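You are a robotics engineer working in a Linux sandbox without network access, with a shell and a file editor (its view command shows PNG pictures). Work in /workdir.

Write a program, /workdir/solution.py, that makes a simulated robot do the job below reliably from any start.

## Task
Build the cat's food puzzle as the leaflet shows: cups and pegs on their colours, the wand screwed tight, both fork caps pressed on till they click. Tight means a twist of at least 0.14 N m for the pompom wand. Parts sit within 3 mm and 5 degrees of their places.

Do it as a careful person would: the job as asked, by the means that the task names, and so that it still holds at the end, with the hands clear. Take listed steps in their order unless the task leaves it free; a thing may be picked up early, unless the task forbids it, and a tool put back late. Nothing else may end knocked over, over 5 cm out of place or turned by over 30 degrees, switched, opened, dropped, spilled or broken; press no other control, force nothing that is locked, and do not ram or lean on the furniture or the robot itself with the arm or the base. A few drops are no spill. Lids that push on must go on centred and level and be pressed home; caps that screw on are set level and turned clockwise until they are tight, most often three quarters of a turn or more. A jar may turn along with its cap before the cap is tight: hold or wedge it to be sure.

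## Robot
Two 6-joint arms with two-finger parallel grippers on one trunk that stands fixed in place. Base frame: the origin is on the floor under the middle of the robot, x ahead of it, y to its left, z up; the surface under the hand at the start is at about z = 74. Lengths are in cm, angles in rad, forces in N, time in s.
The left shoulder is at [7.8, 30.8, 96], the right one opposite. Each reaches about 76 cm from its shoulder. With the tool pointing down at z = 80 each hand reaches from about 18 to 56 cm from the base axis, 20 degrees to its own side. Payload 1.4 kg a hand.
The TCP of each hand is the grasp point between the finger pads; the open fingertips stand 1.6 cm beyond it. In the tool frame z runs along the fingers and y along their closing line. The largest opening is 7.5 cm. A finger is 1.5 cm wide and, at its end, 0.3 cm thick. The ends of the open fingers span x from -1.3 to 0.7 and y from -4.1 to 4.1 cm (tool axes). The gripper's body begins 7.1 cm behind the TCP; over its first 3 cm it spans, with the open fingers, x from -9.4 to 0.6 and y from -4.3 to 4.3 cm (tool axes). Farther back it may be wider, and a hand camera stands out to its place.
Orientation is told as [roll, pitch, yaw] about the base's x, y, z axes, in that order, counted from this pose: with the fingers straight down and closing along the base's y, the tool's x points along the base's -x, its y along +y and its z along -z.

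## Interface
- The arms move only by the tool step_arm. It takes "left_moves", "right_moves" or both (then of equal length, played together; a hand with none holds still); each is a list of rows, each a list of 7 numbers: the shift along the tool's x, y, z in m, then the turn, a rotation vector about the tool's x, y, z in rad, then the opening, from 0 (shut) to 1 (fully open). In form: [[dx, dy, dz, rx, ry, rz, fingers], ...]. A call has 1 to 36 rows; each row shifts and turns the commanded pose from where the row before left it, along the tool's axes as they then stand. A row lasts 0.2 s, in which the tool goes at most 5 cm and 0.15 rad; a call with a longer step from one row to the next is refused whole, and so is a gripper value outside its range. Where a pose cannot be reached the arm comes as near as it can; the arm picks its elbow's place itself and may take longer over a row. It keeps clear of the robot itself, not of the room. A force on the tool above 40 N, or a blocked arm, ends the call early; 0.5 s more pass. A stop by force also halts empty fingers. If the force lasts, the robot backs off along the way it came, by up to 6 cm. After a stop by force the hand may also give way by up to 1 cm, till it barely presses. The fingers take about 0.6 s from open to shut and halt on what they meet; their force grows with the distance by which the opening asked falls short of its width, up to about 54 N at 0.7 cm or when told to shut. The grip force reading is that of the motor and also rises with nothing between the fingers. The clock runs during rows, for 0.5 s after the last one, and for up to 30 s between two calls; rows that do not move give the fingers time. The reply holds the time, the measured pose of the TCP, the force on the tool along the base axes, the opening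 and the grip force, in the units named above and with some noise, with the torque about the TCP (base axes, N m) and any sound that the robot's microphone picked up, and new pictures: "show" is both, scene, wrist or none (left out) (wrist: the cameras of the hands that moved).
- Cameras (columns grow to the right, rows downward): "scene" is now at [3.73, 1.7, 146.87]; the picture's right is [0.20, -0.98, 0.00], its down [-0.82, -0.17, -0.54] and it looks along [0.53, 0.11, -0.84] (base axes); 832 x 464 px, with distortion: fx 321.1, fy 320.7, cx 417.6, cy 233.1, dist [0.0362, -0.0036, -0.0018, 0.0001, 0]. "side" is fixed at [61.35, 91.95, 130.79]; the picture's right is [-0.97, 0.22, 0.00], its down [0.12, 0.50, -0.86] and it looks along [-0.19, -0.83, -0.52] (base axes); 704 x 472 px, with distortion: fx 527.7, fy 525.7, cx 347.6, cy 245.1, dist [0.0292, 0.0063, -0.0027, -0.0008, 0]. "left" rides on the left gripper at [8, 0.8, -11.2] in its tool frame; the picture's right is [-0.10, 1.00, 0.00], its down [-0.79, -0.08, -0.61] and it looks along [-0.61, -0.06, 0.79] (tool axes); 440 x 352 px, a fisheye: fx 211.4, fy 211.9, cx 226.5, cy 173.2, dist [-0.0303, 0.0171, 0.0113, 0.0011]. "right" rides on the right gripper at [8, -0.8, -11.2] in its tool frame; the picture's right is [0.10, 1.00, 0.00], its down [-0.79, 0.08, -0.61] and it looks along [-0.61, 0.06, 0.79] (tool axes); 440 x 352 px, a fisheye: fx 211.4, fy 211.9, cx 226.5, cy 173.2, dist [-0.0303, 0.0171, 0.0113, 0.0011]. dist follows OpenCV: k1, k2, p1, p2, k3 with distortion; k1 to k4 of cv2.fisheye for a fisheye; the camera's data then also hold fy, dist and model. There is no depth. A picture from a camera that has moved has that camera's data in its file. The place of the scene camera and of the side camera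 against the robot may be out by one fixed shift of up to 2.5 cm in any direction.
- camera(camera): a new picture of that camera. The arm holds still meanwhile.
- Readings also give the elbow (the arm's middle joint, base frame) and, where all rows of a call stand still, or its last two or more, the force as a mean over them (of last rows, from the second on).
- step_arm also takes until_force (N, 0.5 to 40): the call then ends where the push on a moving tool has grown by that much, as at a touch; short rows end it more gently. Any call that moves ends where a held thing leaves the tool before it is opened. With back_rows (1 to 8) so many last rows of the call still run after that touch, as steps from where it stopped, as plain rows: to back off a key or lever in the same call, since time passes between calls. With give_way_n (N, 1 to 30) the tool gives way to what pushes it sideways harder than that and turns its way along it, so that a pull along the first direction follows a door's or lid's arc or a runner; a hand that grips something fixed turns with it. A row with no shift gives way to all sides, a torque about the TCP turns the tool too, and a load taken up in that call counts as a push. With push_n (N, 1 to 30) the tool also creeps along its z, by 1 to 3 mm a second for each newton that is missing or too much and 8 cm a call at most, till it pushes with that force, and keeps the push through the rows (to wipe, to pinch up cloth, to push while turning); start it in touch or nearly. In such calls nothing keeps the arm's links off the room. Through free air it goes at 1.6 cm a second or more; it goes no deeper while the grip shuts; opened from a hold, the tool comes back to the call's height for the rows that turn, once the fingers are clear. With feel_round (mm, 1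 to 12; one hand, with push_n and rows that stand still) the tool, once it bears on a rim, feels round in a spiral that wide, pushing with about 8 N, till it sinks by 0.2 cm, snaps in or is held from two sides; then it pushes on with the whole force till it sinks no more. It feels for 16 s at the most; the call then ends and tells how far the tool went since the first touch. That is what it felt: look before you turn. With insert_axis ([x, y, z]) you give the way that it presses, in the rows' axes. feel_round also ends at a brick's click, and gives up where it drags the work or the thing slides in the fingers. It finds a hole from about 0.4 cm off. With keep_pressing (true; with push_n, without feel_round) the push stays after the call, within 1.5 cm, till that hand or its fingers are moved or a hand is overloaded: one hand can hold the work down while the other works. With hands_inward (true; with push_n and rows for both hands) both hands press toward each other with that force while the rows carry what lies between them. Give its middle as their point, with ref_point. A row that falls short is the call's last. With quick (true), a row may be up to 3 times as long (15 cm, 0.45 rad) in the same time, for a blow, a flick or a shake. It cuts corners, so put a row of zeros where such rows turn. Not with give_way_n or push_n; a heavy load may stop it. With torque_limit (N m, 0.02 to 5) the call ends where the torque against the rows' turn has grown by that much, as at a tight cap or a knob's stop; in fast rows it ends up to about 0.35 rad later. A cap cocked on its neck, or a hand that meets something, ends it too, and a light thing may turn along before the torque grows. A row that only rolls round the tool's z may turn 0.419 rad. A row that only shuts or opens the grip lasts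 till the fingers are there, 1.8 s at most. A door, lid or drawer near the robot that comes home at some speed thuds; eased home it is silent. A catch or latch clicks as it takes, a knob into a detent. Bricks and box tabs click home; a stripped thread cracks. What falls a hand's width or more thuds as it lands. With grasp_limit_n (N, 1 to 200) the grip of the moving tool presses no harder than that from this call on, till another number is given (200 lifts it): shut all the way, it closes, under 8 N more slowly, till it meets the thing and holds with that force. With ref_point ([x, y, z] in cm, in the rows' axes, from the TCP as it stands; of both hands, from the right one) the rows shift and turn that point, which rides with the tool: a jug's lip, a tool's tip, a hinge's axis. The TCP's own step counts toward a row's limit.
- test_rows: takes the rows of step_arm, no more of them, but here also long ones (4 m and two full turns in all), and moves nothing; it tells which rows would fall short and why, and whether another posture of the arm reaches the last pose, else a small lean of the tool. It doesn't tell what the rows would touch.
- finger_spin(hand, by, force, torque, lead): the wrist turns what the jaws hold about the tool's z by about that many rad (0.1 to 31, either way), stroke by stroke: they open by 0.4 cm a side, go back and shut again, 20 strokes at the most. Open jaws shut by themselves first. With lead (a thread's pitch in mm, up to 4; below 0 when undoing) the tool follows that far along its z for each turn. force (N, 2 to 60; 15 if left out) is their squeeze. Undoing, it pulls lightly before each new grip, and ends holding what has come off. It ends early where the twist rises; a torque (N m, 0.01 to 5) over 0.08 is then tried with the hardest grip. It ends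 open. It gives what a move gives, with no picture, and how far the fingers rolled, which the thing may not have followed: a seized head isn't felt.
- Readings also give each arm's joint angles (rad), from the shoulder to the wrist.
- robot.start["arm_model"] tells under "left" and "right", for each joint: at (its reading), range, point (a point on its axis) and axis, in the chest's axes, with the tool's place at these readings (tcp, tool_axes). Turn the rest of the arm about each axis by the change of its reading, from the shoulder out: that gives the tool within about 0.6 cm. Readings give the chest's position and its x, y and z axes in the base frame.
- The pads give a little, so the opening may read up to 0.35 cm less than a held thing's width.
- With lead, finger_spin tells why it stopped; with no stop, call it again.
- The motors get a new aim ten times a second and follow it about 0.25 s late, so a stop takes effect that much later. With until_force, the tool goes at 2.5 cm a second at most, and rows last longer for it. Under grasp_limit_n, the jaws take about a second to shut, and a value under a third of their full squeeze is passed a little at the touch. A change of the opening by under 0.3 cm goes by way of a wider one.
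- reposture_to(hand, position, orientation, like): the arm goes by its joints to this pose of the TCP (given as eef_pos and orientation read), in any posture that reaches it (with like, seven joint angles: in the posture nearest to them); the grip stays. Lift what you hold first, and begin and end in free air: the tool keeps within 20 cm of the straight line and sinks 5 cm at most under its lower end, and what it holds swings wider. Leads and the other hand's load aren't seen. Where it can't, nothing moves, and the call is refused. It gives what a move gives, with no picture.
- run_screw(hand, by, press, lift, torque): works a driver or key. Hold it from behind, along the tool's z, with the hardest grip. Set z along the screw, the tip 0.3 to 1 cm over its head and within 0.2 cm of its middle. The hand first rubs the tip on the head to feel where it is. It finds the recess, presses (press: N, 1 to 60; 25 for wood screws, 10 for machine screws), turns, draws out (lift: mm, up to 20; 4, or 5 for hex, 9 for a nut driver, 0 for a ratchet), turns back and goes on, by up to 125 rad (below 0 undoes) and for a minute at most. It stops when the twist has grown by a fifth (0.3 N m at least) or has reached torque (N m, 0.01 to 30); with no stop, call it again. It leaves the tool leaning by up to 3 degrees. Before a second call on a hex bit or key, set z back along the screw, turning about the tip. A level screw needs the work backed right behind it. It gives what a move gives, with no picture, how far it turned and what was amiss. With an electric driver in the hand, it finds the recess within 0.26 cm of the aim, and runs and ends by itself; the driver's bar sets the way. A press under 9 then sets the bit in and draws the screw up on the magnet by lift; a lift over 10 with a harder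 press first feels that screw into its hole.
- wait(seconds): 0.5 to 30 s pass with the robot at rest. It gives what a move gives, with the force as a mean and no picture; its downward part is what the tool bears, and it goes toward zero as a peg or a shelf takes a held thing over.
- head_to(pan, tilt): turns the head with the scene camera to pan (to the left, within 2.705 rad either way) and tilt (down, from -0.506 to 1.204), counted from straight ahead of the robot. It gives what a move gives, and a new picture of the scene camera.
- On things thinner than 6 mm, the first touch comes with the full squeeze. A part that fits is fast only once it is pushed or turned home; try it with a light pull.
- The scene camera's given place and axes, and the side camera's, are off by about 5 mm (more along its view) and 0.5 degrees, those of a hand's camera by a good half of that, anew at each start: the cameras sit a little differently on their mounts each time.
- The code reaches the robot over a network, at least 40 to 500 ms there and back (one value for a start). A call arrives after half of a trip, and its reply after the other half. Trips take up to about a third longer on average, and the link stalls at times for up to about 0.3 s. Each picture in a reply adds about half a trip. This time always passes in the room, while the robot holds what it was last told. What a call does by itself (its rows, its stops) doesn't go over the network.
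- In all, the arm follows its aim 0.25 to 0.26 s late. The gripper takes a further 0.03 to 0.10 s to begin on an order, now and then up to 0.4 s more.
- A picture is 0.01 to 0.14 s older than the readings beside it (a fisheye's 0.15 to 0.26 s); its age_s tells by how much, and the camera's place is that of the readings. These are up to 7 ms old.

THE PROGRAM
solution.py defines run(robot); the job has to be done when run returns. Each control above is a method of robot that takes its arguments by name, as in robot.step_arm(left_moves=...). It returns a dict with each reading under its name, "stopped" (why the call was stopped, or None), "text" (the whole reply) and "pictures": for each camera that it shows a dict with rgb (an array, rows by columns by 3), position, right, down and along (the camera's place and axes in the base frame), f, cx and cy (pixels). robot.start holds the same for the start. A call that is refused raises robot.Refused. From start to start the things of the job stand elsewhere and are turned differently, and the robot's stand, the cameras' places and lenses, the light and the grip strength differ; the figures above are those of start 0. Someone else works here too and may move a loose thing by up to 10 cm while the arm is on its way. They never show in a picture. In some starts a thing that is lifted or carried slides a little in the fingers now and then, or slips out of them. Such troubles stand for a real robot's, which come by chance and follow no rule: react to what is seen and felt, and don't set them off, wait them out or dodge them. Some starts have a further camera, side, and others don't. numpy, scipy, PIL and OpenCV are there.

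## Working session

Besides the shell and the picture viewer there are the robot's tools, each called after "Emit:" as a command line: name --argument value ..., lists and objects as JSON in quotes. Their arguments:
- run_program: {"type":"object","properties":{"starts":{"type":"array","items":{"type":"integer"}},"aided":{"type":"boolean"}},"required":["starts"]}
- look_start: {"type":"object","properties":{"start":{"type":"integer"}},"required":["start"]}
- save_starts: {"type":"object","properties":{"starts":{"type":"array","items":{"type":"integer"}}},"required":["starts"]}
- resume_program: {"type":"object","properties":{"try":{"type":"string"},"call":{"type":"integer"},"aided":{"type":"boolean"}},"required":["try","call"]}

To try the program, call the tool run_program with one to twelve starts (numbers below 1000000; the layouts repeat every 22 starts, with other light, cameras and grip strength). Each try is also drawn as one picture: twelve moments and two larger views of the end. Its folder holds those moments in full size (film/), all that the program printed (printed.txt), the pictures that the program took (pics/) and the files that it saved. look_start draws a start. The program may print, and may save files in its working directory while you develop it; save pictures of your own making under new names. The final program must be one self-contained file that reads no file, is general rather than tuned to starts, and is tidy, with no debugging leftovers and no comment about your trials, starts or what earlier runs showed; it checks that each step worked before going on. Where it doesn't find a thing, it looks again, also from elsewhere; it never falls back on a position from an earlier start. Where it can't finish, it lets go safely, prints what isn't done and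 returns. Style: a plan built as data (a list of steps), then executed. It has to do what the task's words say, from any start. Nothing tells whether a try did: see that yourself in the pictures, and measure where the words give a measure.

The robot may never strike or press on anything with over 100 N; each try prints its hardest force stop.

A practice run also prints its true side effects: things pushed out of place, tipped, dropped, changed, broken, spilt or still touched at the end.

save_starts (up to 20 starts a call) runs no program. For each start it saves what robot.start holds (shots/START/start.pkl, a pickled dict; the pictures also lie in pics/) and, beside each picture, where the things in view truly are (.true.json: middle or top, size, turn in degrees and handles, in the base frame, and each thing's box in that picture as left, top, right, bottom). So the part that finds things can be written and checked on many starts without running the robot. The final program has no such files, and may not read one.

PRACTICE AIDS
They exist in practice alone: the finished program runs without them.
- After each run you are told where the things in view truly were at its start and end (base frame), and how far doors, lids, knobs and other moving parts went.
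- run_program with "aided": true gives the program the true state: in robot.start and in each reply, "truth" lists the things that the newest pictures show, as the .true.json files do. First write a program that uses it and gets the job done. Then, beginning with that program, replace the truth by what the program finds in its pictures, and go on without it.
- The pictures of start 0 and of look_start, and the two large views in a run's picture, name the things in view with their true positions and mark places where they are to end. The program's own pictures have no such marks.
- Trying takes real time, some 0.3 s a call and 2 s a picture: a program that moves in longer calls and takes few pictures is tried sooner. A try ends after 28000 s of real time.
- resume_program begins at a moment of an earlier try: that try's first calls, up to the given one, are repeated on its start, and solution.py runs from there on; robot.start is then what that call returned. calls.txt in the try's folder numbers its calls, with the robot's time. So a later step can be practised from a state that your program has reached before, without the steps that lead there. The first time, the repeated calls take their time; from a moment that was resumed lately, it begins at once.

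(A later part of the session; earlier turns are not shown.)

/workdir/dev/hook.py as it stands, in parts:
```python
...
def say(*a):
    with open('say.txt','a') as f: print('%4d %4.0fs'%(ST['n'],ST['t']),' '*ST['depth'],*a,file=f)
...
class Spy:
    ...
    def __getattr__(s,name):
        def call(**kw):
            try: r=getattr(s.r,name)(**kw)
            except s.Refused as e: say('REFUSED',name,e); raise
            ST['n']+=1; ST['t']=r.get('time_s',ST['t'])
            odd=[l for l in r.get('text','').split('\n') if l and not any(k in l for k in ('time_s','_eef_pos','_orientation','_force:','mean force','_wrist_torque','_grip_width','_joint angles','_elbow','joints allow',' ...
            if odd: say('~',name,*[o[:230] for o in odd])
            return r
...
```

Emit:
run_program --starts '[9,0,1,3,5,6,8,12]'

```text
start 9: the program ran to its end; ended at 1776 s after 714 calls; force stops 2, the hardest at 61 N; side effects: none; picture: runs/025_start9/film.png
truly, at the start (base frame, cm): puzzle board middle [47.0, 5.7, 75.6], turned 170.0 degrees; treat cup middle [21.9, 22.3, 75.5], turned -97.0 degrees; cup lid middle [53.5, 24.8, 75.5], turned 125.0 degrees; treat cup middle [22.2, 36.0, 75.5], turned -3.0 degrees; cup lid middle [51.1, 40.5, 75.5], turned 34.0 degrees; treat cup middle [43.4, 31.3, 75.5], turned 55.0 degrees; cup lid middle [74.1, 36.0, 75.5], turned -109.0 degrees; wavy fence middle [44.0, -12.9, 76.6], turned -99.0 degrees; wavy fence middle [43.3, -16.8, 76.6], turned -99.0 degrees; wavy fence middle [42.7, -20.8, 76.6], turned -99.0 degrees; tall peg middle [56.4, -17.2, 77.9], turned -99.0 degrees; tall peg middle [52.4, -14.2, 77.9], turned -99.0 degrees; tall peg middle [50.9, -23.3, 77.9], turned -99.0 degrees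; short peg middle [32.6, -28.3, 74.8], turned -103.0 degrees; short peg middle [59.9, -43.0, 76.2], turned -89.0 degrees; drum fork middle [41.9, -25.7, 78.1], turned -99.0 degrees
truly, at the end (base frame, cm): puzzle board middle [42.2, 4.1, 75.6], turned -180.0 degrees; treat cup middle [54.4, 10.7, 76.7], turned -3.0 degrees; cup lid middle [48.5, 10.7, 79.0], turned 106.0 degrees; treat cup middle [48.4, 10.7, 76.7], turned 40.0 degrees; cup lid middle [54.4, 10.8, 79.0], turned 4.0 degrees; treat cup middle [42.4, 10.7, 76.7], turned 47.0 degrees; cup lid middle [74.1, 36.0, 75.5], turned -109.0 degrees; wavy fence middle [28.4, 8.8, 77.4], turned 0.0 degrees; wavy fence middle [32.0, 8.9, 77.4], turned 0.0 degrees; wavy fence middle [35.6, 8.9, 77.4], turned 0.0 degrees; tall peg middle [56.4, -17.2, 77.9], turned -99.0 degrees; tall peg middle [52.4, -14.2, 77.9], turned -99.0 degrees; tall peg middle [50.9, -23.3, 77.9], turned -99.0 degrees; short peg middle [28.6, -26.4, 74.8], turned 62.0 degrees; short peg middle [35.1, 0.4, 77.5], turned -24.0 degrees; drum fork middle [44.8, -0.9, 78.9], turned -180.0 degrees
trouble: the cap lies elsewhere
trouble: the board is not where it was
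trouble: the board is not where it was
trouble: the board is not where it was
trouble: the board is not where it was
trouble: the board is not where it was
trouble: the board is not where it was
trouble: the board is not where it was
trouble: the board is not where it was
trouble: the board is not where it was
trouble: the lid is not where it was
trouble: the lid is not where it was
trouble: the lid is not where it was
trouble: the lid is not where it was
trouble: the lid is not where it was
trouble: the lid is not where it was
not done: pegs, lids

start 0: the program ran to its end; ended at 1746 s after 624 calls; force stops 1, the hardest at 40 N; side effects: none; picture: runs/025_start0/film.png
truly, at the start (base frame, cm): puzzle board middle [52.2, 6.0, 75.6], turned -84.0 degrees; treat cup middle [60.4, 35.3, 75.5], turned 18.0 degrees; cup lid middle [29.2, 35.7, 75.5], turned 24.0 degrees; treat cup middle [30.0, 47.6, 75.5], turned -138.0 degrees; cup lid middle [47.9, 34.3, 75.5], turned -9.0 degrees; treat cup middle [31.4, 25.7, 75.5], turned -149.0 degrees; cup lid middle [39.6, 50.7, 75.5], turned 81.0 degrees; wavy fence middle [44.3, -15.7, 76.6], turned -92.0 degrees; wavy fence middle [44.2, -19.7, 76.6], turned -92.0 degrees; wavy fence middle [44.1, -23.7, 76.6], turned -92.0 degrees; tall peg middle [57.2, -18.4, 77.9], turned -92.0 degrees; tall peg middle [52.8, -16.0, 77.9], turned -92.0 degrees; tall peg middle [52.5, -25.2, 77.9], turned -92.0 degrees; short peg middle [69.2, -1.2, 76.2], turned -7.0 degrees; short peg middle [71.7, -34.4, 76.2], turned 29.0 degrees; drum fork middle [43.9, -28.7, 78.1], turned -92.0 degrees
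truly, at the end (base frame, cm): puzzle board middle [50.2, 5.6, 75.6], turned -80.0 degrees; treat cup middle [41.5, 16.5, 76.7], turned -5.0 degrees; cup lid middle [41.6, 16.4, 79.0], turned -7.0 degrees; treat cup middle [42.6, 10.6, 76.7], turned 153.0 degrees; cup lid middle [43.8, 4.6, 79.0], turned -48.0 degrees; treat cup middle [43.7, 4.6, 76.7], turned 113.0 degrees; cup lid middle [42.6, 10.5, 79.0], turned 29.0 degrees; wavy fence middle [48.0, -8.8, 77.4], turned -80.0 degrees; wavy fence middle [47.4, -5.2, 77.4], turned -80.0 degrees; wavy fence middle [46.7, -1.7, 77.4], turned -80.0 degrees; tall peg middle [60.6, -6.3, 78.7], turned -81.0 degrees; tall peg middle [58.9, 2.3, 78.7], turned -78.0 degrees; tall peg middle [59.8, -1.9, 78.7], turned -71.0 degrees; short peg middle [69.2, -1.2, 76.2], turned -7.0 degrees; short peg middle [71.7, -34.4, 76.2], turned 29.0 degrees; drum fork middle [43.8, -28.8, 78.1], turned -91.0 degrees
trouble: the wand did not stay on its stud
trouble: no way to get at a part for the wand
trouble: no way to get at a part for the wand
trouble: the fork slid in the fingers
trouble: the fork does not go into its place
trouble: the board is not where it was
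trouble: the board is not where it was
trouble: the board is not where it was
trouble: the board is not where it was
trouble: the fork slid in the fingers
trouble: no way to get at a part for the pegs
trouble: no way to get at a part for the pegs
not done: wand, forks, drum, caps, pegs

start 1: the program ran to its end; ended at 2674 s after 1406 calls; force stops 0; side effects: none; picture: runs/025_start1/film.png
truly, at the start (base frame, cm): puzzle board middle [55.0, 1.3, 75.6], turned -88.0 degrees; treat cup middle [47.7, 56.0, 75.5], turned -102.0 degrees; cup lid middle [32.6, 8.6, 75.5], turned -160.0 degrees; treat cup middle [53.0, 36.3, 75.5], turned -86.0 degrees; cup lid middle [56.0, 27.9, 75.5], turned -158.0 degrees; treat cup middle [29.1, 22.0, 75.5], turned -94.0 degrees; cup lid middle [36.5, 48.4, 75.5], turned 107.0 degrees; wavy fence middle [52.5, -21.3, 76.6], turned -108.0 degrees; wavy fence middle [51.2, -25.1, 76.6], turned -108.0 degrees; wavy fence middle [50.0, -28.9, 76.6], turned -108.0 degrees; tall peg middle [64.1, -27.5, 77.9], turned -108.0 degrees; tall peg middle [60.5, -23.9, 77.9], turned -108.0 degrees; tall peg middle [57.7, -32.7, 77.9], turned -108.0 degrees; short peg middle [36.4, -31.8, 76.2], turned -116.0 degrees; short peg middle [31.1, -11.6, 76.2], turned 171.0 degrees; drum fork middle [48.5, -33.7, 78.1], turned -108.0 degrees
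truly, at the end (base frame, cm): puzzle board middle [52.1, 1.2, 75.6], turned -82.0 degrees; treat cup middle [43.9, 12.3, 76.7], turned -61.0 degrees; cup lid middle [43.9, 12.3, 79.0], turned -142.0 degrees; treat cup middle [44.8, 6.3, 76.7], turned -120.0 degrees; cup lid middle [45.6, 0.4, 79.0], turned 176.0 degrees; treat cup middle [45.6, 0.4, 76.7], turned 141.0 degrees; cup lid middle [44.8, 6.3, 79.0], turned 44.0 degrees; wavy fence middle [49.3, -13.2, 77.4], turned -82.0 degrees; wavy fence middle [48.7, -9.6, 77.4], turned -82.0 degrees; wavy fence middle [48.3, -6.0, 77.4], turned -82.0 degrees; tall peg middle [61.9, -11.2, 78.7], turned -91.0 degrees; tall peg middle [60.7, -2.5, 78.7], turned -81.0 degrees; tall peg middle [61.3, -6.8, 78.7], turned -73.0 degrees; short peg middle [57.2, -9.6, 77.5], turned -94.0 degrees; short peg middle [56.7, -5.3, 77.5], turned 158.0 degrees; drum fork middle [55.2, 15.3, 78.9], turned -82.0 degrees
trouble: the wand did not stay on its stud
trouble: no way to get at a part for the wand
trouble: no way to get at a part for the wand
trouble: the cap does not click on
trouble: the cap does not click on
trouble: the cap does not click on
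trouble: the cap does not click on
trouble: the cap does not click on
trouble: the cap does not click on
trouble: the cup is not where it was
trouble: the cup slid in the fingers
not done: wand, caps

start 3: the program ran to its end; ended at 2476 s after 724 calls; force stops 1, the hardest at 42 N; side effects: cb fence0 is still touched; picture: runs/025_start3/film.png
truly, at the start (base frame, cm): puzzle board middle [54.1, 8.1, 75.6], turned -84.0 degrees; treat cup middle [51.7, 38.9, 75.5], turned -31.0 degrees; cup lid middle [43.9, 29.4, 75.5], turned -16.0 degrees; treat cup middle [73.2, 47.7, 75.5], turned -96.0 degrees; cup lid middle [55.2, 49.1, 75.5], turned 104.0 degrees; treat cup middle [33.5, 20.4, 75.5], turned -108.0 degrees; cup lid middle [43.7, 45.5, 75.5], turned -69.0 degrees; wavy fence middle [38.4, -19.7, 76.6], turned -83.0 degrees; wavy fence middle [38.9, -23.6, 76.6], turned -83.0 degrees; wavy fence middle [39.4, -27.6, 76.6], turned -83.0 degrees; tall peg middle [51.6, -20.4, 77.9], turned -83.0 degrees; tall peg middle [46.9, -18.6, 77.9], turned -83.0 degrees; tall peg middle [48.0, -27.8, 77.9], turned -83.0 degrees; short peg middle [72.4, -21.4, 76.2], turned 25.0 degrees; short peg middle [50.1, -11.8, 74.8], turned -171.0 degrees; drum fork middle [40.0, -32.6, 78.1], turned -83.0 degrees
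truly, at the end (base frame, cm): puzzle board middle [56.1, 44.1, 75.6], turned -87.0 degrees; treat cup middle [47.6, 61.7, 75.5], turned 50.0 degrees; cup lid middle [43.6, 30.1, 75.5], turned -6.0 degrees; treat cup middle [73.2, 47.7, 75.5], turned -96.0 degrees; cup lid middle [53.2, 63.9, 75.5], turned 107.0 degrees; treat cup middle [33.5, 20.4, 75.5], turned -108.0 degrees; cup lid middle [43.3, 45.6, 75.5], turned -68.0 degrees; wavy fence middle [22.3, 49.1, 98.1], turned -45.0 degrees; wavy fence middle [38.9, -23.6, 76.6], turned -83.0 degrees; wavy fence middle [39.4, -27.6, 76.6], turned -83.0 degrees; tall peg middle [64.7, 35.4, 78.7], turned -27.0 degrees; tall peg middle [64.4, 39.7, 78.7], turned -12.0 degrees; tall peg middle [64.9, 31.0, 78.7], turned -12.0 degrees; short peg middle [72.4, -21.4, 76.2], turned 25.0 degrees; short peg middle [60.1, 37.3, 77.5], turned 110.0 degrees; drum fork middle [31.3, 0.1, 77.7], turned 30.0 degrees
trouble: the wand did not stay on its stud
trouble: no way to get at a part for the wand
trouble: no way to get at a part for the wand
trouble: the fork is not where it was
trouble: the board is not where it was
trouble: the fork does not go into its place
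trouble: the fork does not go into its place
trouble: the fork does not go into its place
trouble: the fork does not go into its place
trouble: the fork slid in the fingers
trouble: the fork does not go into its place
trouble: the board is not where it was
trouble: the short peg lies a little otherwise
trouble: no way to get at a part for the pegs
trouble: no way to get at a part for the pegs
trouble: the board is not where it was
trouble: the board is not where it was
trouble: the fence slid in the fingers
trouble: there is nowhere to put the fence
trouble: there is nowhere to put the fence
trouble: there is nowhere to put the fence
trouble: there is nowhere to put the fence
trouble: there is nowhere to put the fence
trouble: there is nowhere to put the fence
trouble: there is nowhere to put the fence
trouble: there is nowhere to put the fence
trouble: there is nowhere to put the fence
trouble: there is nowhere to put the fence
trouble: there is nowhere to put the fence
trouble: there is nowhere to put the fence
trouble: there is nowhere to put the fence
trouble: there is nowhere to put the fence
trouble: there is nowhere to put the fence
not done: wand, forks, drum, caps, pegs, fences, cups, lids

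start 5: the program ran to its end; ended at 1622 s after 643 calls; force stops 0; side effects: none; picture: runs/025_start5/film.png
truly, at the start (base frame, cm): puzzle board middle [54.2, 19.3, 75.6], turned -88.0 degrees; treat cup middle [40.7, 41.0, 75.5], turned -61.0 degrees; cup lid middle [67.9, 58.1, 75.5], turned 109.0 degrees; treat cup middle [49.4, 40.5, 75.5], turned 116.0 degrees; cup lid middle [39.4, 64.0, 75.5], turned 149.0 degrees; treat cup middle [34.0, 12.3, 75.5], turned -48.0 degrees; cup lid middle [53.5, 48.9, 75.5], turned -13.0 degrees; wavy fence middle [38.1, -4.8, 76.6], turned -91.0 degrees; wavy fence middle [38.0, -8.8, 76.6], turned -91.0 degrees; wavy fence middle [37.9, -12.8, 76.6], turned -91.0 degrees; tall peg middle [51.0, -7.4, 77.9], turned -91.0 degrees; tall peg middle [46.6, -5.0, 77.9], turned -91.0 degrees; tall peg middle [46.4, -14.2, 77.9], turned -91.0 degrees; short peg middle [57.1, -1.0, 76.2], turned -12.0 degrees; short peg middle [65.7, -1.4, 76.2], turned 82.0 degrees; drum fork middle [37.8, -17.8, 78.1], turned -91.0 degrees
truly, at the end (base frame, cm): puzzle board middle [52.2, 18.4, 75.6], turned -80.0 degrees; treat cup middle [43.7, 29.3, 76.7], turned -108.0 degrees; cup lid middle [67.9, 58.1, 75.5], turned 109.0 degrees; treat cup middle [44.7, 23.3, 76.7], turned 94.0 degrees; cup lid middle [43.7, 29.3, 79.0], turned 101.0 degrees; treat cup middle [45.7, 17.4, 76.7], turned -126.0 degrees; cup lid middle [44.7, 23.3, 79.0], turned -42.0 degrees; wavy fence middle [48.7, 11.0, 77.4], turned -80.0 degrees; wavy fence middle [49.3, 7.5, 77.4], turned -80.0 degrees; wavy fence middle [49.9, 4.0, 77.4], turned -80.0 degrees; tall peg middle [61.7, 10.6, 78.7], turned -60.0 degrees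; tall peg middle [61.0, 15.0, 78.7], turned -80.0 degrees; tall peg middle [62.5, 6.3, 78.7], turned -51.0 degrees; short peg middle [57.8, 7.7, 77.5], turned -5.0 degrees; short peg middle [57.0, 12.1, 77.5], turned 95.0 degrees; drum fork middle [56.8, 21.8, 78.9], turned -80.0 degrees
trouble: the board is not where it was
trouble: the drum lies a little otherwise
trouble: the short peg is not where it was
trouble: the lid is not where it was
trouble: the lid is not where it was
trouble: the lid is not where it was
trouble: the lid is not where it was
trouble: the lid is not where it was
trouble: the lid is not where it was
not done: lids

start 6: the program ran to its end; ended at 2399 s after 793 calls; force stops 0; side effects: none; picture: runs/025_start6/film.png
truly, at the start (base frame, cm): puzzle board middle [44.8, 22.8, 75.6], turned 179.0 degrees; treat cup middle [66.1, 35.1, 75.5], turned -172.0 degrees; cup lid middle [69.8, 50.2, 75.5], turned -77.0 degrees; treat cup middle [45.6, 40.5, 75.5], turned -171.0 degrees; cup lid middle [29.1, 43.6, 75.5], turned 78.0 degrees; treat cup middle [38.3, 67.3, 75.5], turned -4.0 degrees; cup lid middle [60.1, 55.0, 75.5], turned 115.0 degrees; wavy fence middle [44.3, -11.2, 76.6], turned -74.0 degrees; wavy fence middle [45.5, -15.0, 76.6], turned -74.0 degrees; wavy fence middle [46.6, -18.8, 76.6], turned -74.0 degrees; tall peg middle [57.4, -9.7, 77.9], turned -74.0 degrees; tall peg middle [52.5, -8.7, 77.9], turned -74.0 degrees; tall peg middle [55.1, -17.6, 77.9], turned -74.0 degrees; short peg middle [45.0, 0.5, 76.2], turned -22.0 degrees; short peg middle [37.7, 9.5, 76.2], turned -90.0 degrees; drum fork middle [48.0, -23.6, 78.1], turned -74.0 degrees
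truly, at the end (base frame, cm): puzzle board middle [43.8, 22.6, 75.6], turned 177.0 degrees; treat cup middle [56.4, 28.4, 76.7], turned -179.0 degrees; cup lid middle [69.8, 50.2, 75.5], turned -77.0 degrees; treat cup middle [50.4, 28.8, 76.7], turned -140.0 degrees; cup lid middle [56.4, 28.5, 79.0], turned 25.0 degrees; treat cup middle [44.4, 29.2, 76.7], turned 48.0 degrees; cup lid middle [50.4, 28.8, 79.0], turned 87.0 degrees; wavy fence middle [37.5, 27.8, 77.4], turned 177.0 degrees; wavy fence middle [47.8, 5.9, 74.3], turned -97.0 degrees; wavy fence middle [33.9, 27.9, 77.4], turned -3.0 degrees; tall peg middle [29.8, 15.4, 78.7], turned -34.0 degrees; tall peg middle [34.2, 15.2, 78.7], turned -44.0 degrees; tall peg middle [38.6, 14.9, 78.7], turned -33.0 degrees; short peg middle [36.6, 19.4, 77.5], turned -11.0 degrees; short peg middle [37.7, 9.5, 76.2], turned -90.0 degrees; drum fork middle [46.1, 17.4, 78.9], turned -3.0 degrees
trouble: the wand did not stay on its stud
trouble: no way to get at a part for the wand
trouble: no way to get at a part for the wand
trouble: the fork slid in the fingers
trouble: no way to get at a part for the pegs
trouble: no way to get at a part for the pegs
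trouble: the fence does not go into its place
trouble: the fence slid in the fingers
trouble: the fence does not go into its place
trouble: the fence slid in the fingers
trouble: the fence does not go into its place
trouble: the fence slipped out of the fingers
trouble: the lid is not where it was
trouble: the lid is not where it was
trouble: the lid is not where it was
trouble: the lid is not where it was
trouble: the lid is not where it was
trouble: the lid is not where it was
not done: wand, pegs, fences, lids

start 8: the program ran to its end; ended at 3646 s after 1706 calls; force stops 0; side effects: none; picture: runs/025_start8/film.png
truly, at the start (base frame, cm): puzzle board middle [46.9, -5.7, 75.6], turned 179.0 degrees; treat cup middle [59.1, 31.0, 75.5], turned -22.0 degrees; cup lid middle [51.0, 37.6, 75.5], turned -35.0 degrees; treat cup middle [39.1, 15.1, 75.5], turned -161.0 degrees; cup lid middle [27.6, 25.2, 75.5], turned -48.0 degrees; treat cup middle [31.3, 12.7, 75.5], turned -156.0 degrees; cup lid middle [45.3, 47.0, 75.5], turned -167.0 degrees; wavy fence middle [47.9, -25.8, 76.6], turned -88.0 degrees; wavy fence middle [48.0, -29.8, 76.6], turned -88.0 degrees; wavy fence middle [48.2, -33.8, 76.6], turned -88.0 degrees; tall peg middle [60.9, -27.6, 77.9], turned -88.0 degrees; tall peg middle [56.4, -25.5, 77.9], turned -88.0 degrees; tall peg middle [56.7, -34.7, 77.9], turned -88.0 degrees; short peg middle [37.1, -20.2, 76.2], turned 136.0 degrees; short peg middle [67.1, -47.4, 76.2], turned -64.0 degrees; drum fork middle [48.4, -38.8, 78.1], turned -88.0 degrees
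truly, at the end (base frame, cm): puzzle board middle [46.9, -5.7, 75.6], turned 179.0 degrees; treat cup middle [59.3, 0.6, 76.7], turned -54.0 degrees; cup lid middle [51.0, 37.6, 75.5], turned -35.0 degrees; treat cup middle [60.2, 29.9, 75.5], turned -135.0 degrees; cup lid middle [27.6, 25.2, 75.5], turned -48.0 degrees; treat cup middle [31.3, 12.7, 75.5], turned -156.0 degrees; cup lid middle [45.3, 47.0, 75.5], turned -167.0 degrees; wavy fence middle [36.8, -0.7, 77.4], turned -1.0 degrees; wavy fence middle [40.4, -1.3, 78.1], turned -1.0 degrees; wavy fence middle [33.2, -0.6, 77.4], turned -2.0 degrees; tall peg middle [33.1, -13.4, 78.7], turned -61.0 degrees; tall peg middle [41.9, -13.6, 78.7], turned -61.0 degrees; tall peg middle [37.5, -13.5, 78.7], turned -60.0 degrees; short peg middle [39.8, -9.2, 77.5], turned 144.0 degrees; short peg middle [35.5, -9.0, 77.5], turned -7.0 degrees; drum fork middle [60.4, -11.0, 78.9], turned -1.0 degrees
trouble: the wand does not get tight
trouble: the wand does not go into its place
trouble: the wand did not stay on its stud
trouble: no way to get at a part for the wand
trouble: the cap does not click on
trouble: the cap does not click on
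trouble: the board is not where it was
trouble: the board is not where it was
trouble: the cap does not click on
trouble: the cap does not click on
trouble: the short peg lies a little otherwise
trouble: the board is not where it was
trouble: the cup does not go into its place
trouble: the cup does not go into its place
trouble: the cup does not go into its place
trouble: the cup does not go into its place
trouble: the cup does not go into its place
trouble: the cup does not go into its place
not done: wand, caps, cups, lids

start 12: the program ran to its end; ended at 2824 s after 951 calls; force stops 2, the hardest at 48 N; side effects: none; picture: runs/025_start12/film.png
truly, at the start (base frame, cm): puzzle board middle [57.2, 11.6, 75.6], turned -95.0 degrees; treat cup middle [36.8, 7.3, 75.5], turned -55.0 degrees; cup lid middle [58.6, 46.1, 75.5], turned -74.0 degrees; treat cup middle [48.9, 49.7, 75.5], turned -133.0 degrees; cup lid middle [38.4, 60.0, 75.5], turned -165.0 degrees; treat cup middle [36.7, 34.6, 75.5], turned -100.0 degrees; cup lid middle [63.0, 33.4, 75.5], turned 158.0 degrees; wavy fence middle [47.5, -10.5, 76.6], turned -90.0 degrees; wavy fence middle [47.5, -14.5, 76.6], turned -90.0 degrees; wavy fence middle [47.5, -18.5, 76.6], turned -90.0 degrees; tall peg middle [60.5, -12.8, 77.9], turned -90.0 degrees; tall peg middle [56.0, -10.5, 77.9], turned -90.0 degrees; tall peg middle [56.0, -19.7, 77.9], turned -90.0 degrees; short peg middle [70.5, -23.8, 76.2], turned -170.0 degrees; short peg middle [36.8, -37.2, 76.2], turned 167.0 degrees; drum fork middle [47.5, -23.5, 78.1], turned -90.0 degrees
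truly, at the end (base frame, cm): puzzle board middle [54.1, 13.2, 75.6], turned -83.0 degrees; treat cup middle [46.1, 24.5, 76.7], turned -28.0 degrees; cup lid middle [58.6, 46.1, 75.5], turned -74.0 degrees; treat cup middle [49.5, 38.1, 75.5], turned -83.0 degrees; cup lid middle [38.4, 60.0, 75.5], turned -165.0 degrees; treat cup middle [36.7, 34.6, 75.5], turned -100.0 degrees; cup lid middle [63.0, 33.4, 75.5], turned 158.0 degrees; wavy fence middle [50.1, 6.1, 77.4], turned -83.0 degrees; wavy fence middle [37.4, -41.0, 74.3], turned 19.0 degrees; wavy fence middle [33.3, -29.0, 74.3], turned -130.0 degrees; tall peg middle [63.7, 0.6, 78.7], turned -104.0 degrees; tall peg middle [62.6, 9.3, 78.7], turned -72.0 degrees; tall peg middle [63.1, 5.0, 78.7], turned -74.0 degrees; short peg middle [58.4, 6.6, 77.5], turned -137.0 degrees; short peg middle [59.0, 2.2, 77.5], turned -127.0 degrees; drum fork middle [58.8, 16.3, 78.9], turned -83.0 degrees
trouble: the wand did not stay on its stud
trouble: no way to get at a part for the wand
trouble: no way to get at a part for the wand
trouble: the board is not where it was
trouble: the board is not where it was
trouble: the board is not where it was
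trouble: the board is not where it was
trouble: the board is not where it was
trouble: the board is not where it was
trouble: the board is not where it was
trouble: the short peg lies elsewhere
trouble: the fence slid in the fingers
trouble: the fence does not go into its place
trouble: the fence slipped out of the fingers
trouble: the fence does not go into its place
trouble: the fence does not go into its place
trouble: the fence slipped out of the fingers
trouble: no way to get at a part for the fences
trouble: no way to get at a part for the fences
trouble: the cup slid in the fingers
trouble: the cup does not go into its place
trouble: the cup does not go into its place
trouble: the cup does not go into its place
trouble: the cup does not go into its place
trouble: the cup does not go into its place
trouble: the cup does not go into its place
trouble: the cup did not stay in its place
not done: wand, forks, drum, caps, fences, cups, lids
```

```bash
cd /workdir; grep -H END runs/025*/say.txt | cut -c1-80; for s in 0 1 3 6 12; do echo "--- $s"; awk '/screw_on/{f=1} f{print} /!!!!/{if(f)exit}' runs/025_start$s/say.txt | cut -c1-170 | (head -14; echo ...; tail -5); done
```

```text
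runs/025_start0/say.txt: 622 1746s  END cpu 310 wall 2410
runs/025_start1/say.txt:1406 2674s  END cpu 313 wall 3652
runs/025_start12/say.txt: 947 2824s  END cpu 364 wall 3792
runs/025_start3/say.txt: 724 2476s  END cpu 508 wall 3249
runs/025_start5/say.txt: 643 1622s  END cpu 206 wall 2066
runs/025_start6/say.txt: 789 2399s  END cpu 327 wall 3073
runs/025_start8/say.txt:1699 3646s  END cpu 328 wall 5016
runs/025_start9/say.txt: 714 1776s  END cpu 280 wall 2502
--- 0
  45  176s   screw_on 
  45  176s    press_in 
  46  182s       ~ step_arm stops so far: 1, the hardest at 40 N
  46  182s      = look good 447 bias [-0.2 -0.1 0.0]d [0.5 -0.7 -0.3]mm
  46  182s      = look_at_load 114/129 moved [1.3 -1.0 0.0]d [2.4 2.7 -0.5]mm
  47  185s       ~ step_arm stops so far: 1, the hardest at 40 N
  48  186s       ~ step_arm stops so far: 1, the hardest at 40 N
  49  186s       ~ step_arm stops so far: 1, the hardest at 40 N
  50  187s       ~ step_arm stops so far: 1, the hardest at 40 N
  51  188s        ~ step_arm stops so far: 1, the hardest at 40 N
  51  188s      = look good 499 bias [-0.2 -0.1 -0.1]d [1.0 -1.6 -0.8]mm
  52  189s       ~ step_arm stops so far: 1, the hardest at 40 N
  53  190s       ~ step_arm stops so far: 1, the hardest at 40 N
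  54  191s       ~ step_arm stops so far: 1, the hardest at 40 N
...
--- 1
  45  195s   screw_on 
  45  195s    press_in 
  46  202s      = look good 447 bias [-0.1 -0.1 0.1]d [0.0 0.2 -0.3]mm
  46  202s      = look_at_load 112/132 moved [0.9 -0.7 0.0]d [1.5 1.6 -0.2]mm
  49  206s      = look good 510 bias [-0.2 -0.1 0.0]d [0.5 -0.5 -0.5]mm
  50  207s     = hover miss [-0.1 0.0 -0.1]d [-0.1 -0.4 -0.2]mm
  51  208s      mv  lag [ 0.4   0.6  -0.64] F [-0.8, -0.8, -0.2] Tq [-0.03, 0.0, 0.02] w 2.61 38.9 
  52  209s      mv  lag [ 1.69  0.81 -1.77] F [-0.4, 0.1, 5.3] Tq [0.03, 0.11, 0.02] w 2.61 39.3 
  53  210s      mv  lag [ 2.01  1.32 -3.44] F [-5.1, -3.6, 8.1] Tq [0.14, 0.03, -0.01] w 2.61 39.4 
  53  210s     bore lag [ 2.01  1.32 -3.44] F [-5.1, -3.6, 8.1] Tq [0.14, 0.03, -0.01] w 2.61 39.4 
  54  211s      = look good 513 bias [-0.2 -0.3 -0.1]d [0.5 -0.8 0.8]mm
  54  211s      = look_at_load 113/132 moved [0.7 -0.7 0.0]d [1.5 1.6 -0.0]mm
  54  211s     = off_seat high 4.1 aside 1.0 lean 1.0
  56  214s    mv  lag [ 1.32  0.74 -0.44] F [-2.3, -1.5, -0.3] Tq [0.01, -0.03, 0.04] w 2.61 39.5 
...
--- 3
  31  148s   screw_on 
  31  148s    press_in 
  32  152s      = look good 410 bias [-0.2 -0.2 0.1]d [0.3 -0.3 -0.1]mm
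  32  152s      = look_at_load 120/137 moved [1.1 -1.0 0.0]d [2.1 2.1 -1.0]mm
  38  159s      = look good 473 bias [-0.2 -0.1 -0.0]d [0.8 -1.2 -1.1]mm
  41  162s     = hover miss [0.1 0.1 0.1]d [-0.2 -0.0 -0.7]mm
  42  163s      mv  lag [-0.26 -0.58 -0.67] F [-0.4, -0.2, 0.8] Tq [-0.02, -0.03, -0.01] w 2.6 38.6 
  43  163s      mv  lag [-0.13  0.02  0.72] F [0.5, -0.1, -0.8] Tq [-0.01, -0.01, 0.01] w 2.6 38.1 
  44  164s      mv  lag [ 0.8   1.81 -0.25] F [1.5, -0.3, 4.5] Tq [-0.2, 0.16, -0.01] w 2.6 38.0 
  45  165s      mv  lag [ 2.39  1.88 -0.82] F [-5.9, -5.4, 5.1] Tq [0.08, -0.09, 0.04] w 2.6 38.2 
  45  165s     bore lag [ 2.39  1.88 -0.82] F [-5.9, -5.4, 5.1] Tq [0.08, -0.09, 0.04] w 2.6 38.2 
  46  166s      = look good 471 bias [-0.2 -0.3 -0.1]d [1.3 -1.7 0.3]mm
  46  166s      = look_at_load 119/133 moved [1.0 -1.1 0.0]d [2.4 2.2 -0.0]mm
  46  166s     = off_seat high 4.1 aside 1.0 lean 1.2
...
--- 6
  33  168s   screw_on 
  33  168s    press_in 
  34  175s      = look good 268 bias [-0.2 -0.1 0.2]d [-1.0 0.6 -1.0]mm
  34  175s      = look_at_load 106/146 moved [1.5 -0.8 -0.0]d [1.8 3.4 -1.3]mm
  36  180s      = look good 332 bias [-0.1 -0.1 0.1]d [-0.4 0.3 -1.0]mm
  40  184s     = hover miss [-0.0 -0.0 -0.1]d [0.3 -0.4 -1.4]mm
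  41  186s      mv  lag [ 0.14  0.15 -0.74] F [0.5, 0.3, -0.1] Tq [0.0, 0.01, 0.0] w 2.64 37.0 
  42  187s      mv  lag [ 0.04 -1.09 -2.23] F [-0.7, -0.4, 0.9] Tq [0.0, 0.04, 0.03] w 2.64 37.6 
  42  187s     bore lag [ 0.04 -1.09 -2.23] F [-0.7, -0.4, 0.9] Tq [0.0, 0.04, 0.03] w 2.64 37.6 
  43  188s      = look good 328 bias [-0.1 -0.1 -0.0]d [0.9 -0.7 -0.7]mm
  43  188s      = look_at_load 102/145 moved [-0.1 -0.0 -0.0]d [-0.0 -0.2 0.1]mm
  43  188s     = off_seat high 7.1 aside 2.6 lean 0.6
  46  194s      = look good 278 bias [-0.1 -0.0 -0.1]d [1.3 -1.0 -0.9]mm
  46  194s      = look_at_load 102/146 moved [0.1 0.0 0.0]d [-0.0 0.1 -0.0]mm
...
--- 12
  59  234s   screw_on 
  59  234s    press_in 
  60  240s      = look good 323 bias [-0.1 -0.1 -0.0]d [0.8 -0.6 -0.0]mm
  60  240s      = look_at_load 125/148 moved [0.5 -1.2 -0.0]d [2.3 1.1 -1.3]mm
  62  244s      = look good 435 bias [-0.1 -0.1 -0.0]d [0.5 -0.4 -0.2]mm
  66  248s     = hover miss [-0.0 -0.1 -0.1]d [0.4 0.2 0.7]mm
  67  249s      mv  lag [1.74 0.14 1.27] F [0.2, 0.3, -0.5] Tq [0.01, 0.03, 0.01] w 2.64 35.4 
  68  250s      mv  lag [2.06 0.28 0.28] F [-3.4, -2.4, 3.1] Tq [0.15, 0.04, 0.04] w 2.64 35.5 
  69  251s      mv  lag [ 2.    0.64 -2.86] F [-3.7, -2.4, 5.6] Tq [0.04, 0.05, 0.0] w 2.64 35.3 
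  69  251s     bore lag [ 2.    0.64 -2.86] F [-3.7, -2.4, 5.6] Tq [0.04, 0.05, 0.0] w 2.64 35.3 
  70  252s      = look good 456 bias [-0.1 -0.2 -0.1]d [0.6 -1.0 0.4]mm
  70  252s      = look_at_load 125/147 moved [0.6 -0.4 -0.0]d [0.9 1.3 0.0]mm
  70  252s     = off_seat high 3.8 aside 1.3 lean 0.9
  72  255s    mv  lag [ 0.98  0.02 -0.43] F [-2.0, -1.9, 0.4] Tq [0.01, -0.03, -0.01] w 2.64 35.2 
...
```

```bash
cd /workdir && sed -i "s/'chest ','head pan'/'chest ','head pan','stops so far'/" dev/hook.py && cat > lg <<'E'
#!/bin/sh
# lg run start from to [grep -v pattern]
awk -v a=$3 -v b=$4 '$1+0>=a && $1+0<=b && $2~/s$/' /workdir/runs/0$1_start$2/say.txt | grep -v 'stops so far' | grep -Ev "${5:-zzzz}" | sed -E 's/ +[0-9]+s +/ /; s/  +/ /g; s/\[ /[/g; s/, / /g' | cut -c1-${W:-170}
E
chmod +x lg; for s in 0 1 3 6 12 8; do echo "--- $s"; n=$(grep -m1 '!!!!.*wand' runs/025_start$s/say.txt | awk '{print $1}'); ./lg 25 $s $((n-12)) $n; done
```

```text
--- 0
 83 mv lag [-2.98 4.01 5.9 ] F [0.0 0.0 0.5] Tq [-0.05 0.09 0.01] w 2.36 37.7 
 84 mv lag [-3.62 3.52 2.82] F [-0.1 -0.2 1.7] Tq [0.04 0.06 0.0] w 2.36 37.6 
 86 mv lag [-3.15 1.74 0.68] F [0.1 -0.4 0.6] Tq [0.04 0.0 0.01] w 4.37 0.1 
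 93 mv lag [-3.93 2.44 3.47] F [-0.7 -0.3 1.2] Tq [0.01 0.04 0.03] w 0.02 0.0 
 95 recover !!!! Trouble: the wand did not stay on its stud
--- 1
 101 mv lag [-0.01 0.18 -0.9 ] F [-1.2 -0.8 0.4] Tq [-0.02 -0.03 0.01] w 4.38 0.1 
 104 mv lag [-0.64 -0.1 -1.44] F [-2.1 0.0 -0.3] Tq [-0.01 0.01 -0.02] w 2.54 38.6 
 105 mv lag [-0.12 0.46 -0.88] F [2.4 1.9 3.1] Tq [0.02 0.05 0.01] w 2.54 38.9 
 107 mv lag [0.81 0.87 0.96] F [2.2 0.7 -0.6] Tq [0.0 0.0 0.02] w 4.37 0.1 
 110 mv lag [-0.26 -0.18 -0.46] F [2.9 1.0 0.2] Tq [0.01 0.01 -0.01] w 0.0 45.1 
 112 recover !!!! Trouble: the wand did not stay on its stud
--- 3
 48 mv lag [1.98 0.44 -0.19] F [-3.5 -3.0 0.2] Tq [0.06 0.0 -0.01] w 2.6 37.9 
 50 mv lag [0.6 -0.58 1.1 ] F [-0.7 -0.9 0.2] Tq [-0.03 0.04 0.02] w 4.41 0.1 
 57 mv lag [-0.37 -1.4 -0.12] F [-0.7 -1.0 0.3] Tq [0.02 -0.02 -0.01] w 0.07 0.0 
 59 recover !!!! Trouble: the wand did not stay on its stud
--- 6
 61 mv lag [0.42 0.7 -0.77] F [-1.0 -1.2 -0.1] Tq [0.04 -0.02 -0.01] w 2.64 37.3 
 63 mv lag [-0.05 -0.62 -1.2 ] F [-0.8 -1.7 -0.5] Tq [-0.02 -0.01 0.01] w 4.4 0.1 
 70 mv lag [-0.1 0.72 0.31] F [0.4 0.6 -0.7] Tq [0.06 0.01 0.02] w 0.02 41.8 
 72 recover !!!! Trouble: the wand did not stay on its stud
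--- 12
 72 mv lag [0.98 0.02 -0.43] F [-2.0 -1.9 0.4] Tq [0.01 -0.03 -0.01] w 2.64 35.2 
 74 mv lag [0.86 -0.87 -0.27] F [-0.2 -0.1 -0.3] Tq [0.01 0.01 -0.02] w 4.42 0.1 
 81 mv lag [2.24 0.21 0.82] F [-0.1 -0.6 -0.3] Tq [-0.02 -0.03 0.01] w 0.0 26.7 
 83 recover !!!! Trouble: the wand did not stay on its stud
--- 8
 401 mv lag [-0.77 1.74 -0.31] F [0.2 -0.9 1.3] Tq [0.0 0.01 -0.03] w 2.55 40.4 
 402 mv lag [-0.93 1.33 -0.76] F [-1.9 -1.0 -0.8] Tq [-0.02 -0.03 -0.05] w 2.55 40.5 
 404 mv lag [-1.02 1. -1.16] F [-0.6 -0.2 -0.1] Tq [-0.01 -0.01 0.02] w 4.46 0.0 
 407 mv lag [-1.74 1.38 -1.31] F [-1.1 -1.2 2.5] Tq [-0.02 0.03 0.03] w 2.58 40.8 
 408 mv lag [-1.35 1.14 -0.44] F [-1.4 -1.6 -1.0] Tq [-0.01 0.01 -0.03] w 2.58 40.5 
 410 mv lag [-1.88 1.78 -1.25] F [-0.7 -0.9 -0.2] Tq [0.0 -0.02 0.04] w 4.36 0.0 
 413 mv lag [-0.78 1.71 -1.02] F [-0.3 -0.9 1.0] Tq [-0.01 -0.02 0.05] w 2.57 40.8 
 413 recover !!!! Trouble: the wand does not get tight
```

```bash
cd /workdir && ./lg 25 0 54 95 | grep -v look; echo; ./lg 25 1 56 112 | grep 'w [02]'; echo; ./lg 25 8 30 140 | grep -v 'w 4' | head -50; ls runs/025_start3/pics | grep png | sed -n 20,32p | tr '\n' ' '
```

```text
 56 = hover miss [-0.0 0.1 -0.1]d [0.3 -0.7 0.2]mm
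 57 mv lag [-3.62 3.07 4.4 ] F [0.5 0.4 -0.2] Tq [-0.02 -0.03 0.03] w 2.64 37.4 
 58 mv lag [-4.18 3.68 2.55] F [-0.1 0.0 1.7] Tq [0.01 0.01 0.0] w 2.64 37.3 
 58 bore lag [-4.18 3.68 2.55] F [-0.1 0.0 1.7] Tq [0.01 0.01 0.0] w 2.64 37.3 
 59 = off_seat high 7.1 aside 0.3 lean 0.0
 68 = hover miss [-0.1 -0.2 0.0]d [0.4 -0.2 0.5]mm
 69 mv lag [-3.84 3.26 3.89] F [2.0 1.3 0.2] Tq [-0.06 0.05 0.01] w 2.64 36.7 
 70 mv lag [-3.14 4.19 2.69] F [0.0 0.7 3.7] Tq [0.07 0.09 -0.05] w 2.64 37.4 
 71 mv lag [-2.78 5.19 0.53] F [-1.6 -2.5 6.3] Tq [0.08 0.12 -0.03] w 2.64 37.4 
 71 bore lag [-2.78 5.19 0.53] F [-1.6 -2.5 6.3] Tq [0.08 0.12 -0.03] w 2.64 37.4 
 72 = off_seat high 4.2 aside 0.9 lean 0.9
 74 mv lag [-1.62 2.95 0.87] F [-4.0 -3.0 4.5] Tq [0.03 -0.03 0.08] w 2.64 37.4 
 76 mv lag [-3.18 1.44 3.91] F [-2.2 -0.6 -0.2] Tq [0.02 0.01 -0.02] w 4.43 0.0 
 83 mv lag [-2.98 4.01 5.9 ] F [0.0 0.0 0.5] Tq [-0.05 0.09 0.01] w 2.36 37.7 
 84 mv lag [-3.62 3.52 2.82] F [-0.1 -0.2 1.7] Tq [0.04 0.06 0.0] w 2.36 37.6 
 86 mv lag [-3.15 1.74 0.68] F [0.1 -0.4 0.6] Tq [0.04 0.0 0.01] w 4.37 0.1 
 93 mv lag [-3.93 2.44 3.47] F [-0.7 -0.3 1.2] Tq [0.01 0.04 0.03] w 0.02 0.0 
 95 recover !!!! Trouble: the wand did not stay on its stud

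 56 mv lag [1.32 0.74 -0.44] F [-2.3 -1.5 -0.3] Tq [0.01 -0.03 0.04] w 2.61 39.5 
 60 mv lag [1.15 -0.46 -0.62] F [2.0 1.2 1.6] Tq [-0.01 0.0 -0.04] w 2.62 38.9 
 61 mv lag [1.15 -0.46 -0.62] F [1.3 1.1 1.2] Tq [-0.01 0.04 0.04] w 2.62 38.7 
 66 mv lag [0.96 0.12 0.98] F [-1.8 -0.8 0.1] Tq [0.01 -0.11 0.01] w 2.57 38.8 
 67 mv lag [1.78 0.53 1.33] F [1.3 0.7 -0.1] Tq [0.0 -0.03 0.02] w 2.57 39.4 
 71 mv lag [0.78 0.46 1.46] F [1.3 0.8 0.3] Tq [-0.04 -0.01 0.01] w 2.55 38.8 
 72 mv lag [0.79 0.56 1.56] F [1.2 1.8 0.3] Tq [-0.01 -0.03 0.0] w 2.55 38.9 
 76 mv lag [0.63 0.1 0.04] F [2.0 0.8 1.9] Tq [-0.03 0.0 0.02] w 2.6 38.9 
 77 mv lag [0.73 0.1 0.04] F [1.6 1.4 2.0] Tq [-0.03 -0.04 0.0] w 2.6 38.1 
 81 mv lag [0.36 0.18 -0.09] F [-1.1 -1.2 -1.1] Tq [-0.02 -0.02 0.02] w 2.58 38.6 
 82 mv lag [0.35 0.08 -0.09] F [-1.5 -1.1 -0.6] Tq [0.01 0.05 0.02] w 2.58 38.4 
 86 mv lag [-0.18 0.44 0.28] F [-1.8 -0.8 0.2] Tq [0.04 0.0 -0.02] w 2.56 35.3 
 87 mv lag [-0.18 0.44 0.18] F [-1.3 0.0 -0.1] Tq [0.01 -0.05 -0.01] w 2.56 34.7 
 93 mv lag [0.67 1.1 0.87] F [-0.4 0.6 0.1] Tq [0.01 -0.01 0.0] w 2.55 38.7 
 94 mv lag [1.51 0.77 1.19] F [2.7 2.1 0.7] Tq [0.02 -0.02 0.0] w 2.55 38.2 
 98 mv lag [0.56 1.07 1. ] F [1.3 2.4 -0.4] Tq [0.0 0.02 0.01] w 2.58 38.3 
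 99 mv lag [0.55 1.08 1.09] F [0.2 0.7 -0.1] Tq [0.02 0.02 0.03] w 2.58 38.3 
 104 mv lag [-0.64 -0.1 -1.44] F [-2.1 0.0 -0.3] Tq [-0.01 0.01 -0.02] w 2.54 38.6 
 105 mv lag [-0.12 0.46 -0.88] F [2.4 1.9 3.1] Tq [0.02 0.05 0.01] w 2.54 38.9 
 110 mv lag [-0.26 -0.18 -0.46] F [2.9 1.0 0.2] Tq [0.01 0.01 -0.01] w 0.0 45.1 

 30 picked lag [-0.11 0.32 2.01] F [-0.4 -0.2 -1.4] Tq [0.03 0.02 -0.01] w 2.6 40.6 
 30 screw_on 
 30 press_in 
 31 = look good 384 bias [-0.0 -0.1 0.2]d [-0.3 0.8 0.5]mm
 31 = look_at_load 88/129 moved [0.9 -1.0 0.0]d [2.1 1.8 -0.0]mm
 34 = look good 379 bias [-0.1 -0.1 -0.0]d [0.6 -0.6 -0.1]mm
 36 = hover miss [-0.0 0.1 0.0]d [-0.3 -0.0 -0.4]mm
 37 mv lag [-0.28 1.65 -1.61] F [-0.4 -0.5 0.3] Tq [-0.03 0.0 0.01] w 2.6 40.4 
 38 mv lag [1.49 2.43 -2.67] F [-0.3 -0.9 6.2] Tq [0.02 0.06 0.03] w 2.6 40.9 
 39 mv lag [2.45 3.06 -4.35] F [-5.1 -4.2 10.0] Tq [0.15 -0.07 -0.02] w 2.6 40.5 
 39 bore lag [2.45 3.06 -4.35] F [-5.1 -4.2 10.0] Tq [0.15 -0.07 -0.02] w 2.6 40.5 
 40 = look good 411 bias [-0.0 -0.2 0.1]d [0.5 -0.7 1.2]mm
 40 = look_at_load 90/124 moved [0.6 -1.3 0.0]d [2.7 1.3 -0.1]mm
 40 = off_seat high 4.7 aside 0.8 lean 1.2
 42 mv lag [1.6 2.03 -0.1 ] F [-1.1 -0.3 0.5] Tq [-0.02 -0.04 0.01] w 2.6 40.6 
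 47 mv lag [-0.79 1.74 -0.01] F [-2.1 -1.0 -0.5] Tq [0.01 0.02 -0.01] w 2.55 39.6 
 48 mv lag [-0.25 1.61 -0.16] F [-1.1 -0.3 0.4] Tq [0.03 0.0 -0.04] w 2.55 40.1 
 53 mv lag [-0.68 1.89 -0.65] F [-1.3 -0.6 0.0] Tq [-0.02 0.03 0.02] w 2.55 40.3 
 54 mv lag [-0.63 1.04 -0.15] F [-1.0 -0.5 0.2] Tq [0.0 -0.04 -0.01] w 2.55 40.4 
 59 mv lag [0.02 1.75 -0.46] F [-0.8 0.0 0.4] Tq [0.02 0.02 0.01] w 2.55 39.2 
 60 mv lag [-0.53 1.63 -0.34] F [0.5 0.7 -0.3] Tq [0.03 0.0 -0.03] w 2.55 40.5 
 65 mv lag [-0.55 1.63 -0.46] F [-0.4 -0.1 -0.1] Tq [-0.01 -0.01 0.01] w 2.57 41.3 
 66 mv lag [0.16 1.63 -0.35] F [-1.2 -0.4 -0.5] Tq [0.03 0.03 -0.02] w 2.57 41.2 
 71 mv lag [-0.12 0.57 -0.97] F [-0.1 -0.2 -0.4] Tq [-0.01 0.03 -0.04] w 2.57 40.8 
 72 mv lag [0.16 1.12 0.65] F [0.6 0.9 -0.3] Tq [0.0 0.02 -0.03] w 2.57 40.5 
 78 mv lag [-0.47 1.27 0.39] F [-2.2 -1.1 0.1] Tq [0.0 -0.03 0.02] w 2.55 40.9 
 79 mv lag [-0.24 1.44 1.44] F [0.2 0.4 -0.9] Tq [0.02 0.0 0.02] w 2.55 40.7 
 83 mv lag [0.09 1. -0.17] F [-0.7 -1.0 0.0] Tq [0.02 0.01 0.0] w 2.6 40.4 
 84 mv lag [-0.01 1.11 -0.07] F [-1.1 -0.3 0.1] Tq [-0.01 0.02 0.0] w 2.6 40.9 
 89 mv lag [-0.81 1.57 -0.67] F [0.3 0.0 0.0] Tq [-0.01 0.02 0.01] w 2.56 40.9 
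 90 mv lag [-0.13 0.52 0.42] F [-0.4 -0.1 -0.9] Tq [0.0 0.02 0.0] w 2.56 40.8 
 95 mv lag [-0.43 1.34 -0.37] F [0.2 0.6 0.7] Tq [0.01 0.02 0.02] w 2.55 41.6 
 96 mv lag [-0.61 0.83 0.13] F [1.7 0.3 0.8] Tq [-0.02 0.0 -0.04] w 2.55 40.8 
 101 mv lag [-1.1 2.27 -0.93] F [-0.7 -0.1 1.2] Tq [-0.02 0.02 0.02] w 2.55 41.0 
 102 mv lag [-0.73 1.21 -0.56] F [-0.7 -0.3 -0.3] Tq [0.0 0.03 -0.02] w 2.55 41.5 
 107 mv lag [-0.28 2.05 -0.43] F [0.2 1.4 0.9] Tq [-0.01 0.01 0.01] w 2.53 41.1 
 108 mv lag [-0.23 1.2 -0.06] F [-1.5 -0.7 -1.3] Tq [-0.03 0.01 -0.02] w 2.53 41.3 
 113 mv lag [-0.18 1.63 -0.25] F [1.7 0.9 2.0] Tq [-0.01 0.06 0.01] w 2.57 39.6 
 114 mv lag [0.17 1.35 0.22] F [-0.5 0.1 0.4] Tq [-0.01 0.0 0.0] w 2.57 40.3 
 119 mv lag [-0.32 1.58 -1.06] F [-0.2 -0.3 0.1] Tq [0.02 0.03 0.03] w 2.55 40.7 
 120 mv lag [-0.54 0.62 -0.45] F [-1.5 -1.8 -0.9] Tq [0.02 0.01 -0.02] w 2.55 40.7 
 125 mv lag [-0.71 1.61 -0.63] F [0.3 -1.5 1.5] Tq [0.01 0.01 0.01] w 2.56 40.7 
 126 mv lag [-0.85 1.43 0.51] F [-0.6 -0.2 0.0] Tq [0.02 -0.02 0.04] w 2.56 41.0 
 132 mv lag [-1.04 1.93 -1.05] F [0.1 -0.4 0.7] Tq [-0.03 0.0 0.02] w 2.56 40.6 
 133 mv lag [-0.73 1.02 -0.55] F [0.1 0.1 -0.2] Tq [0.03 -0.02 -0.05] w 2.56 39.7 
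 138 mv lag [-1.31 1.92 -1.5 ] F [0.5 -1.1 1.2] Tq [0.03 -0.01 -0.04] w 2.56 40.9 
 139 mv lag [-0.65 0.33 -0.25] F [-0.6 -0.5 -1.5] Tq [0.02 0.0 0.0] w 2.56 40.5 
037_right.png 043_right.png 047_right.png 054_right.png 063_right.png 081_scene.png 082_left.png 083_left.png 084_left.png 087_left.png 088_left.png 090_left.png 091_left.png 
```

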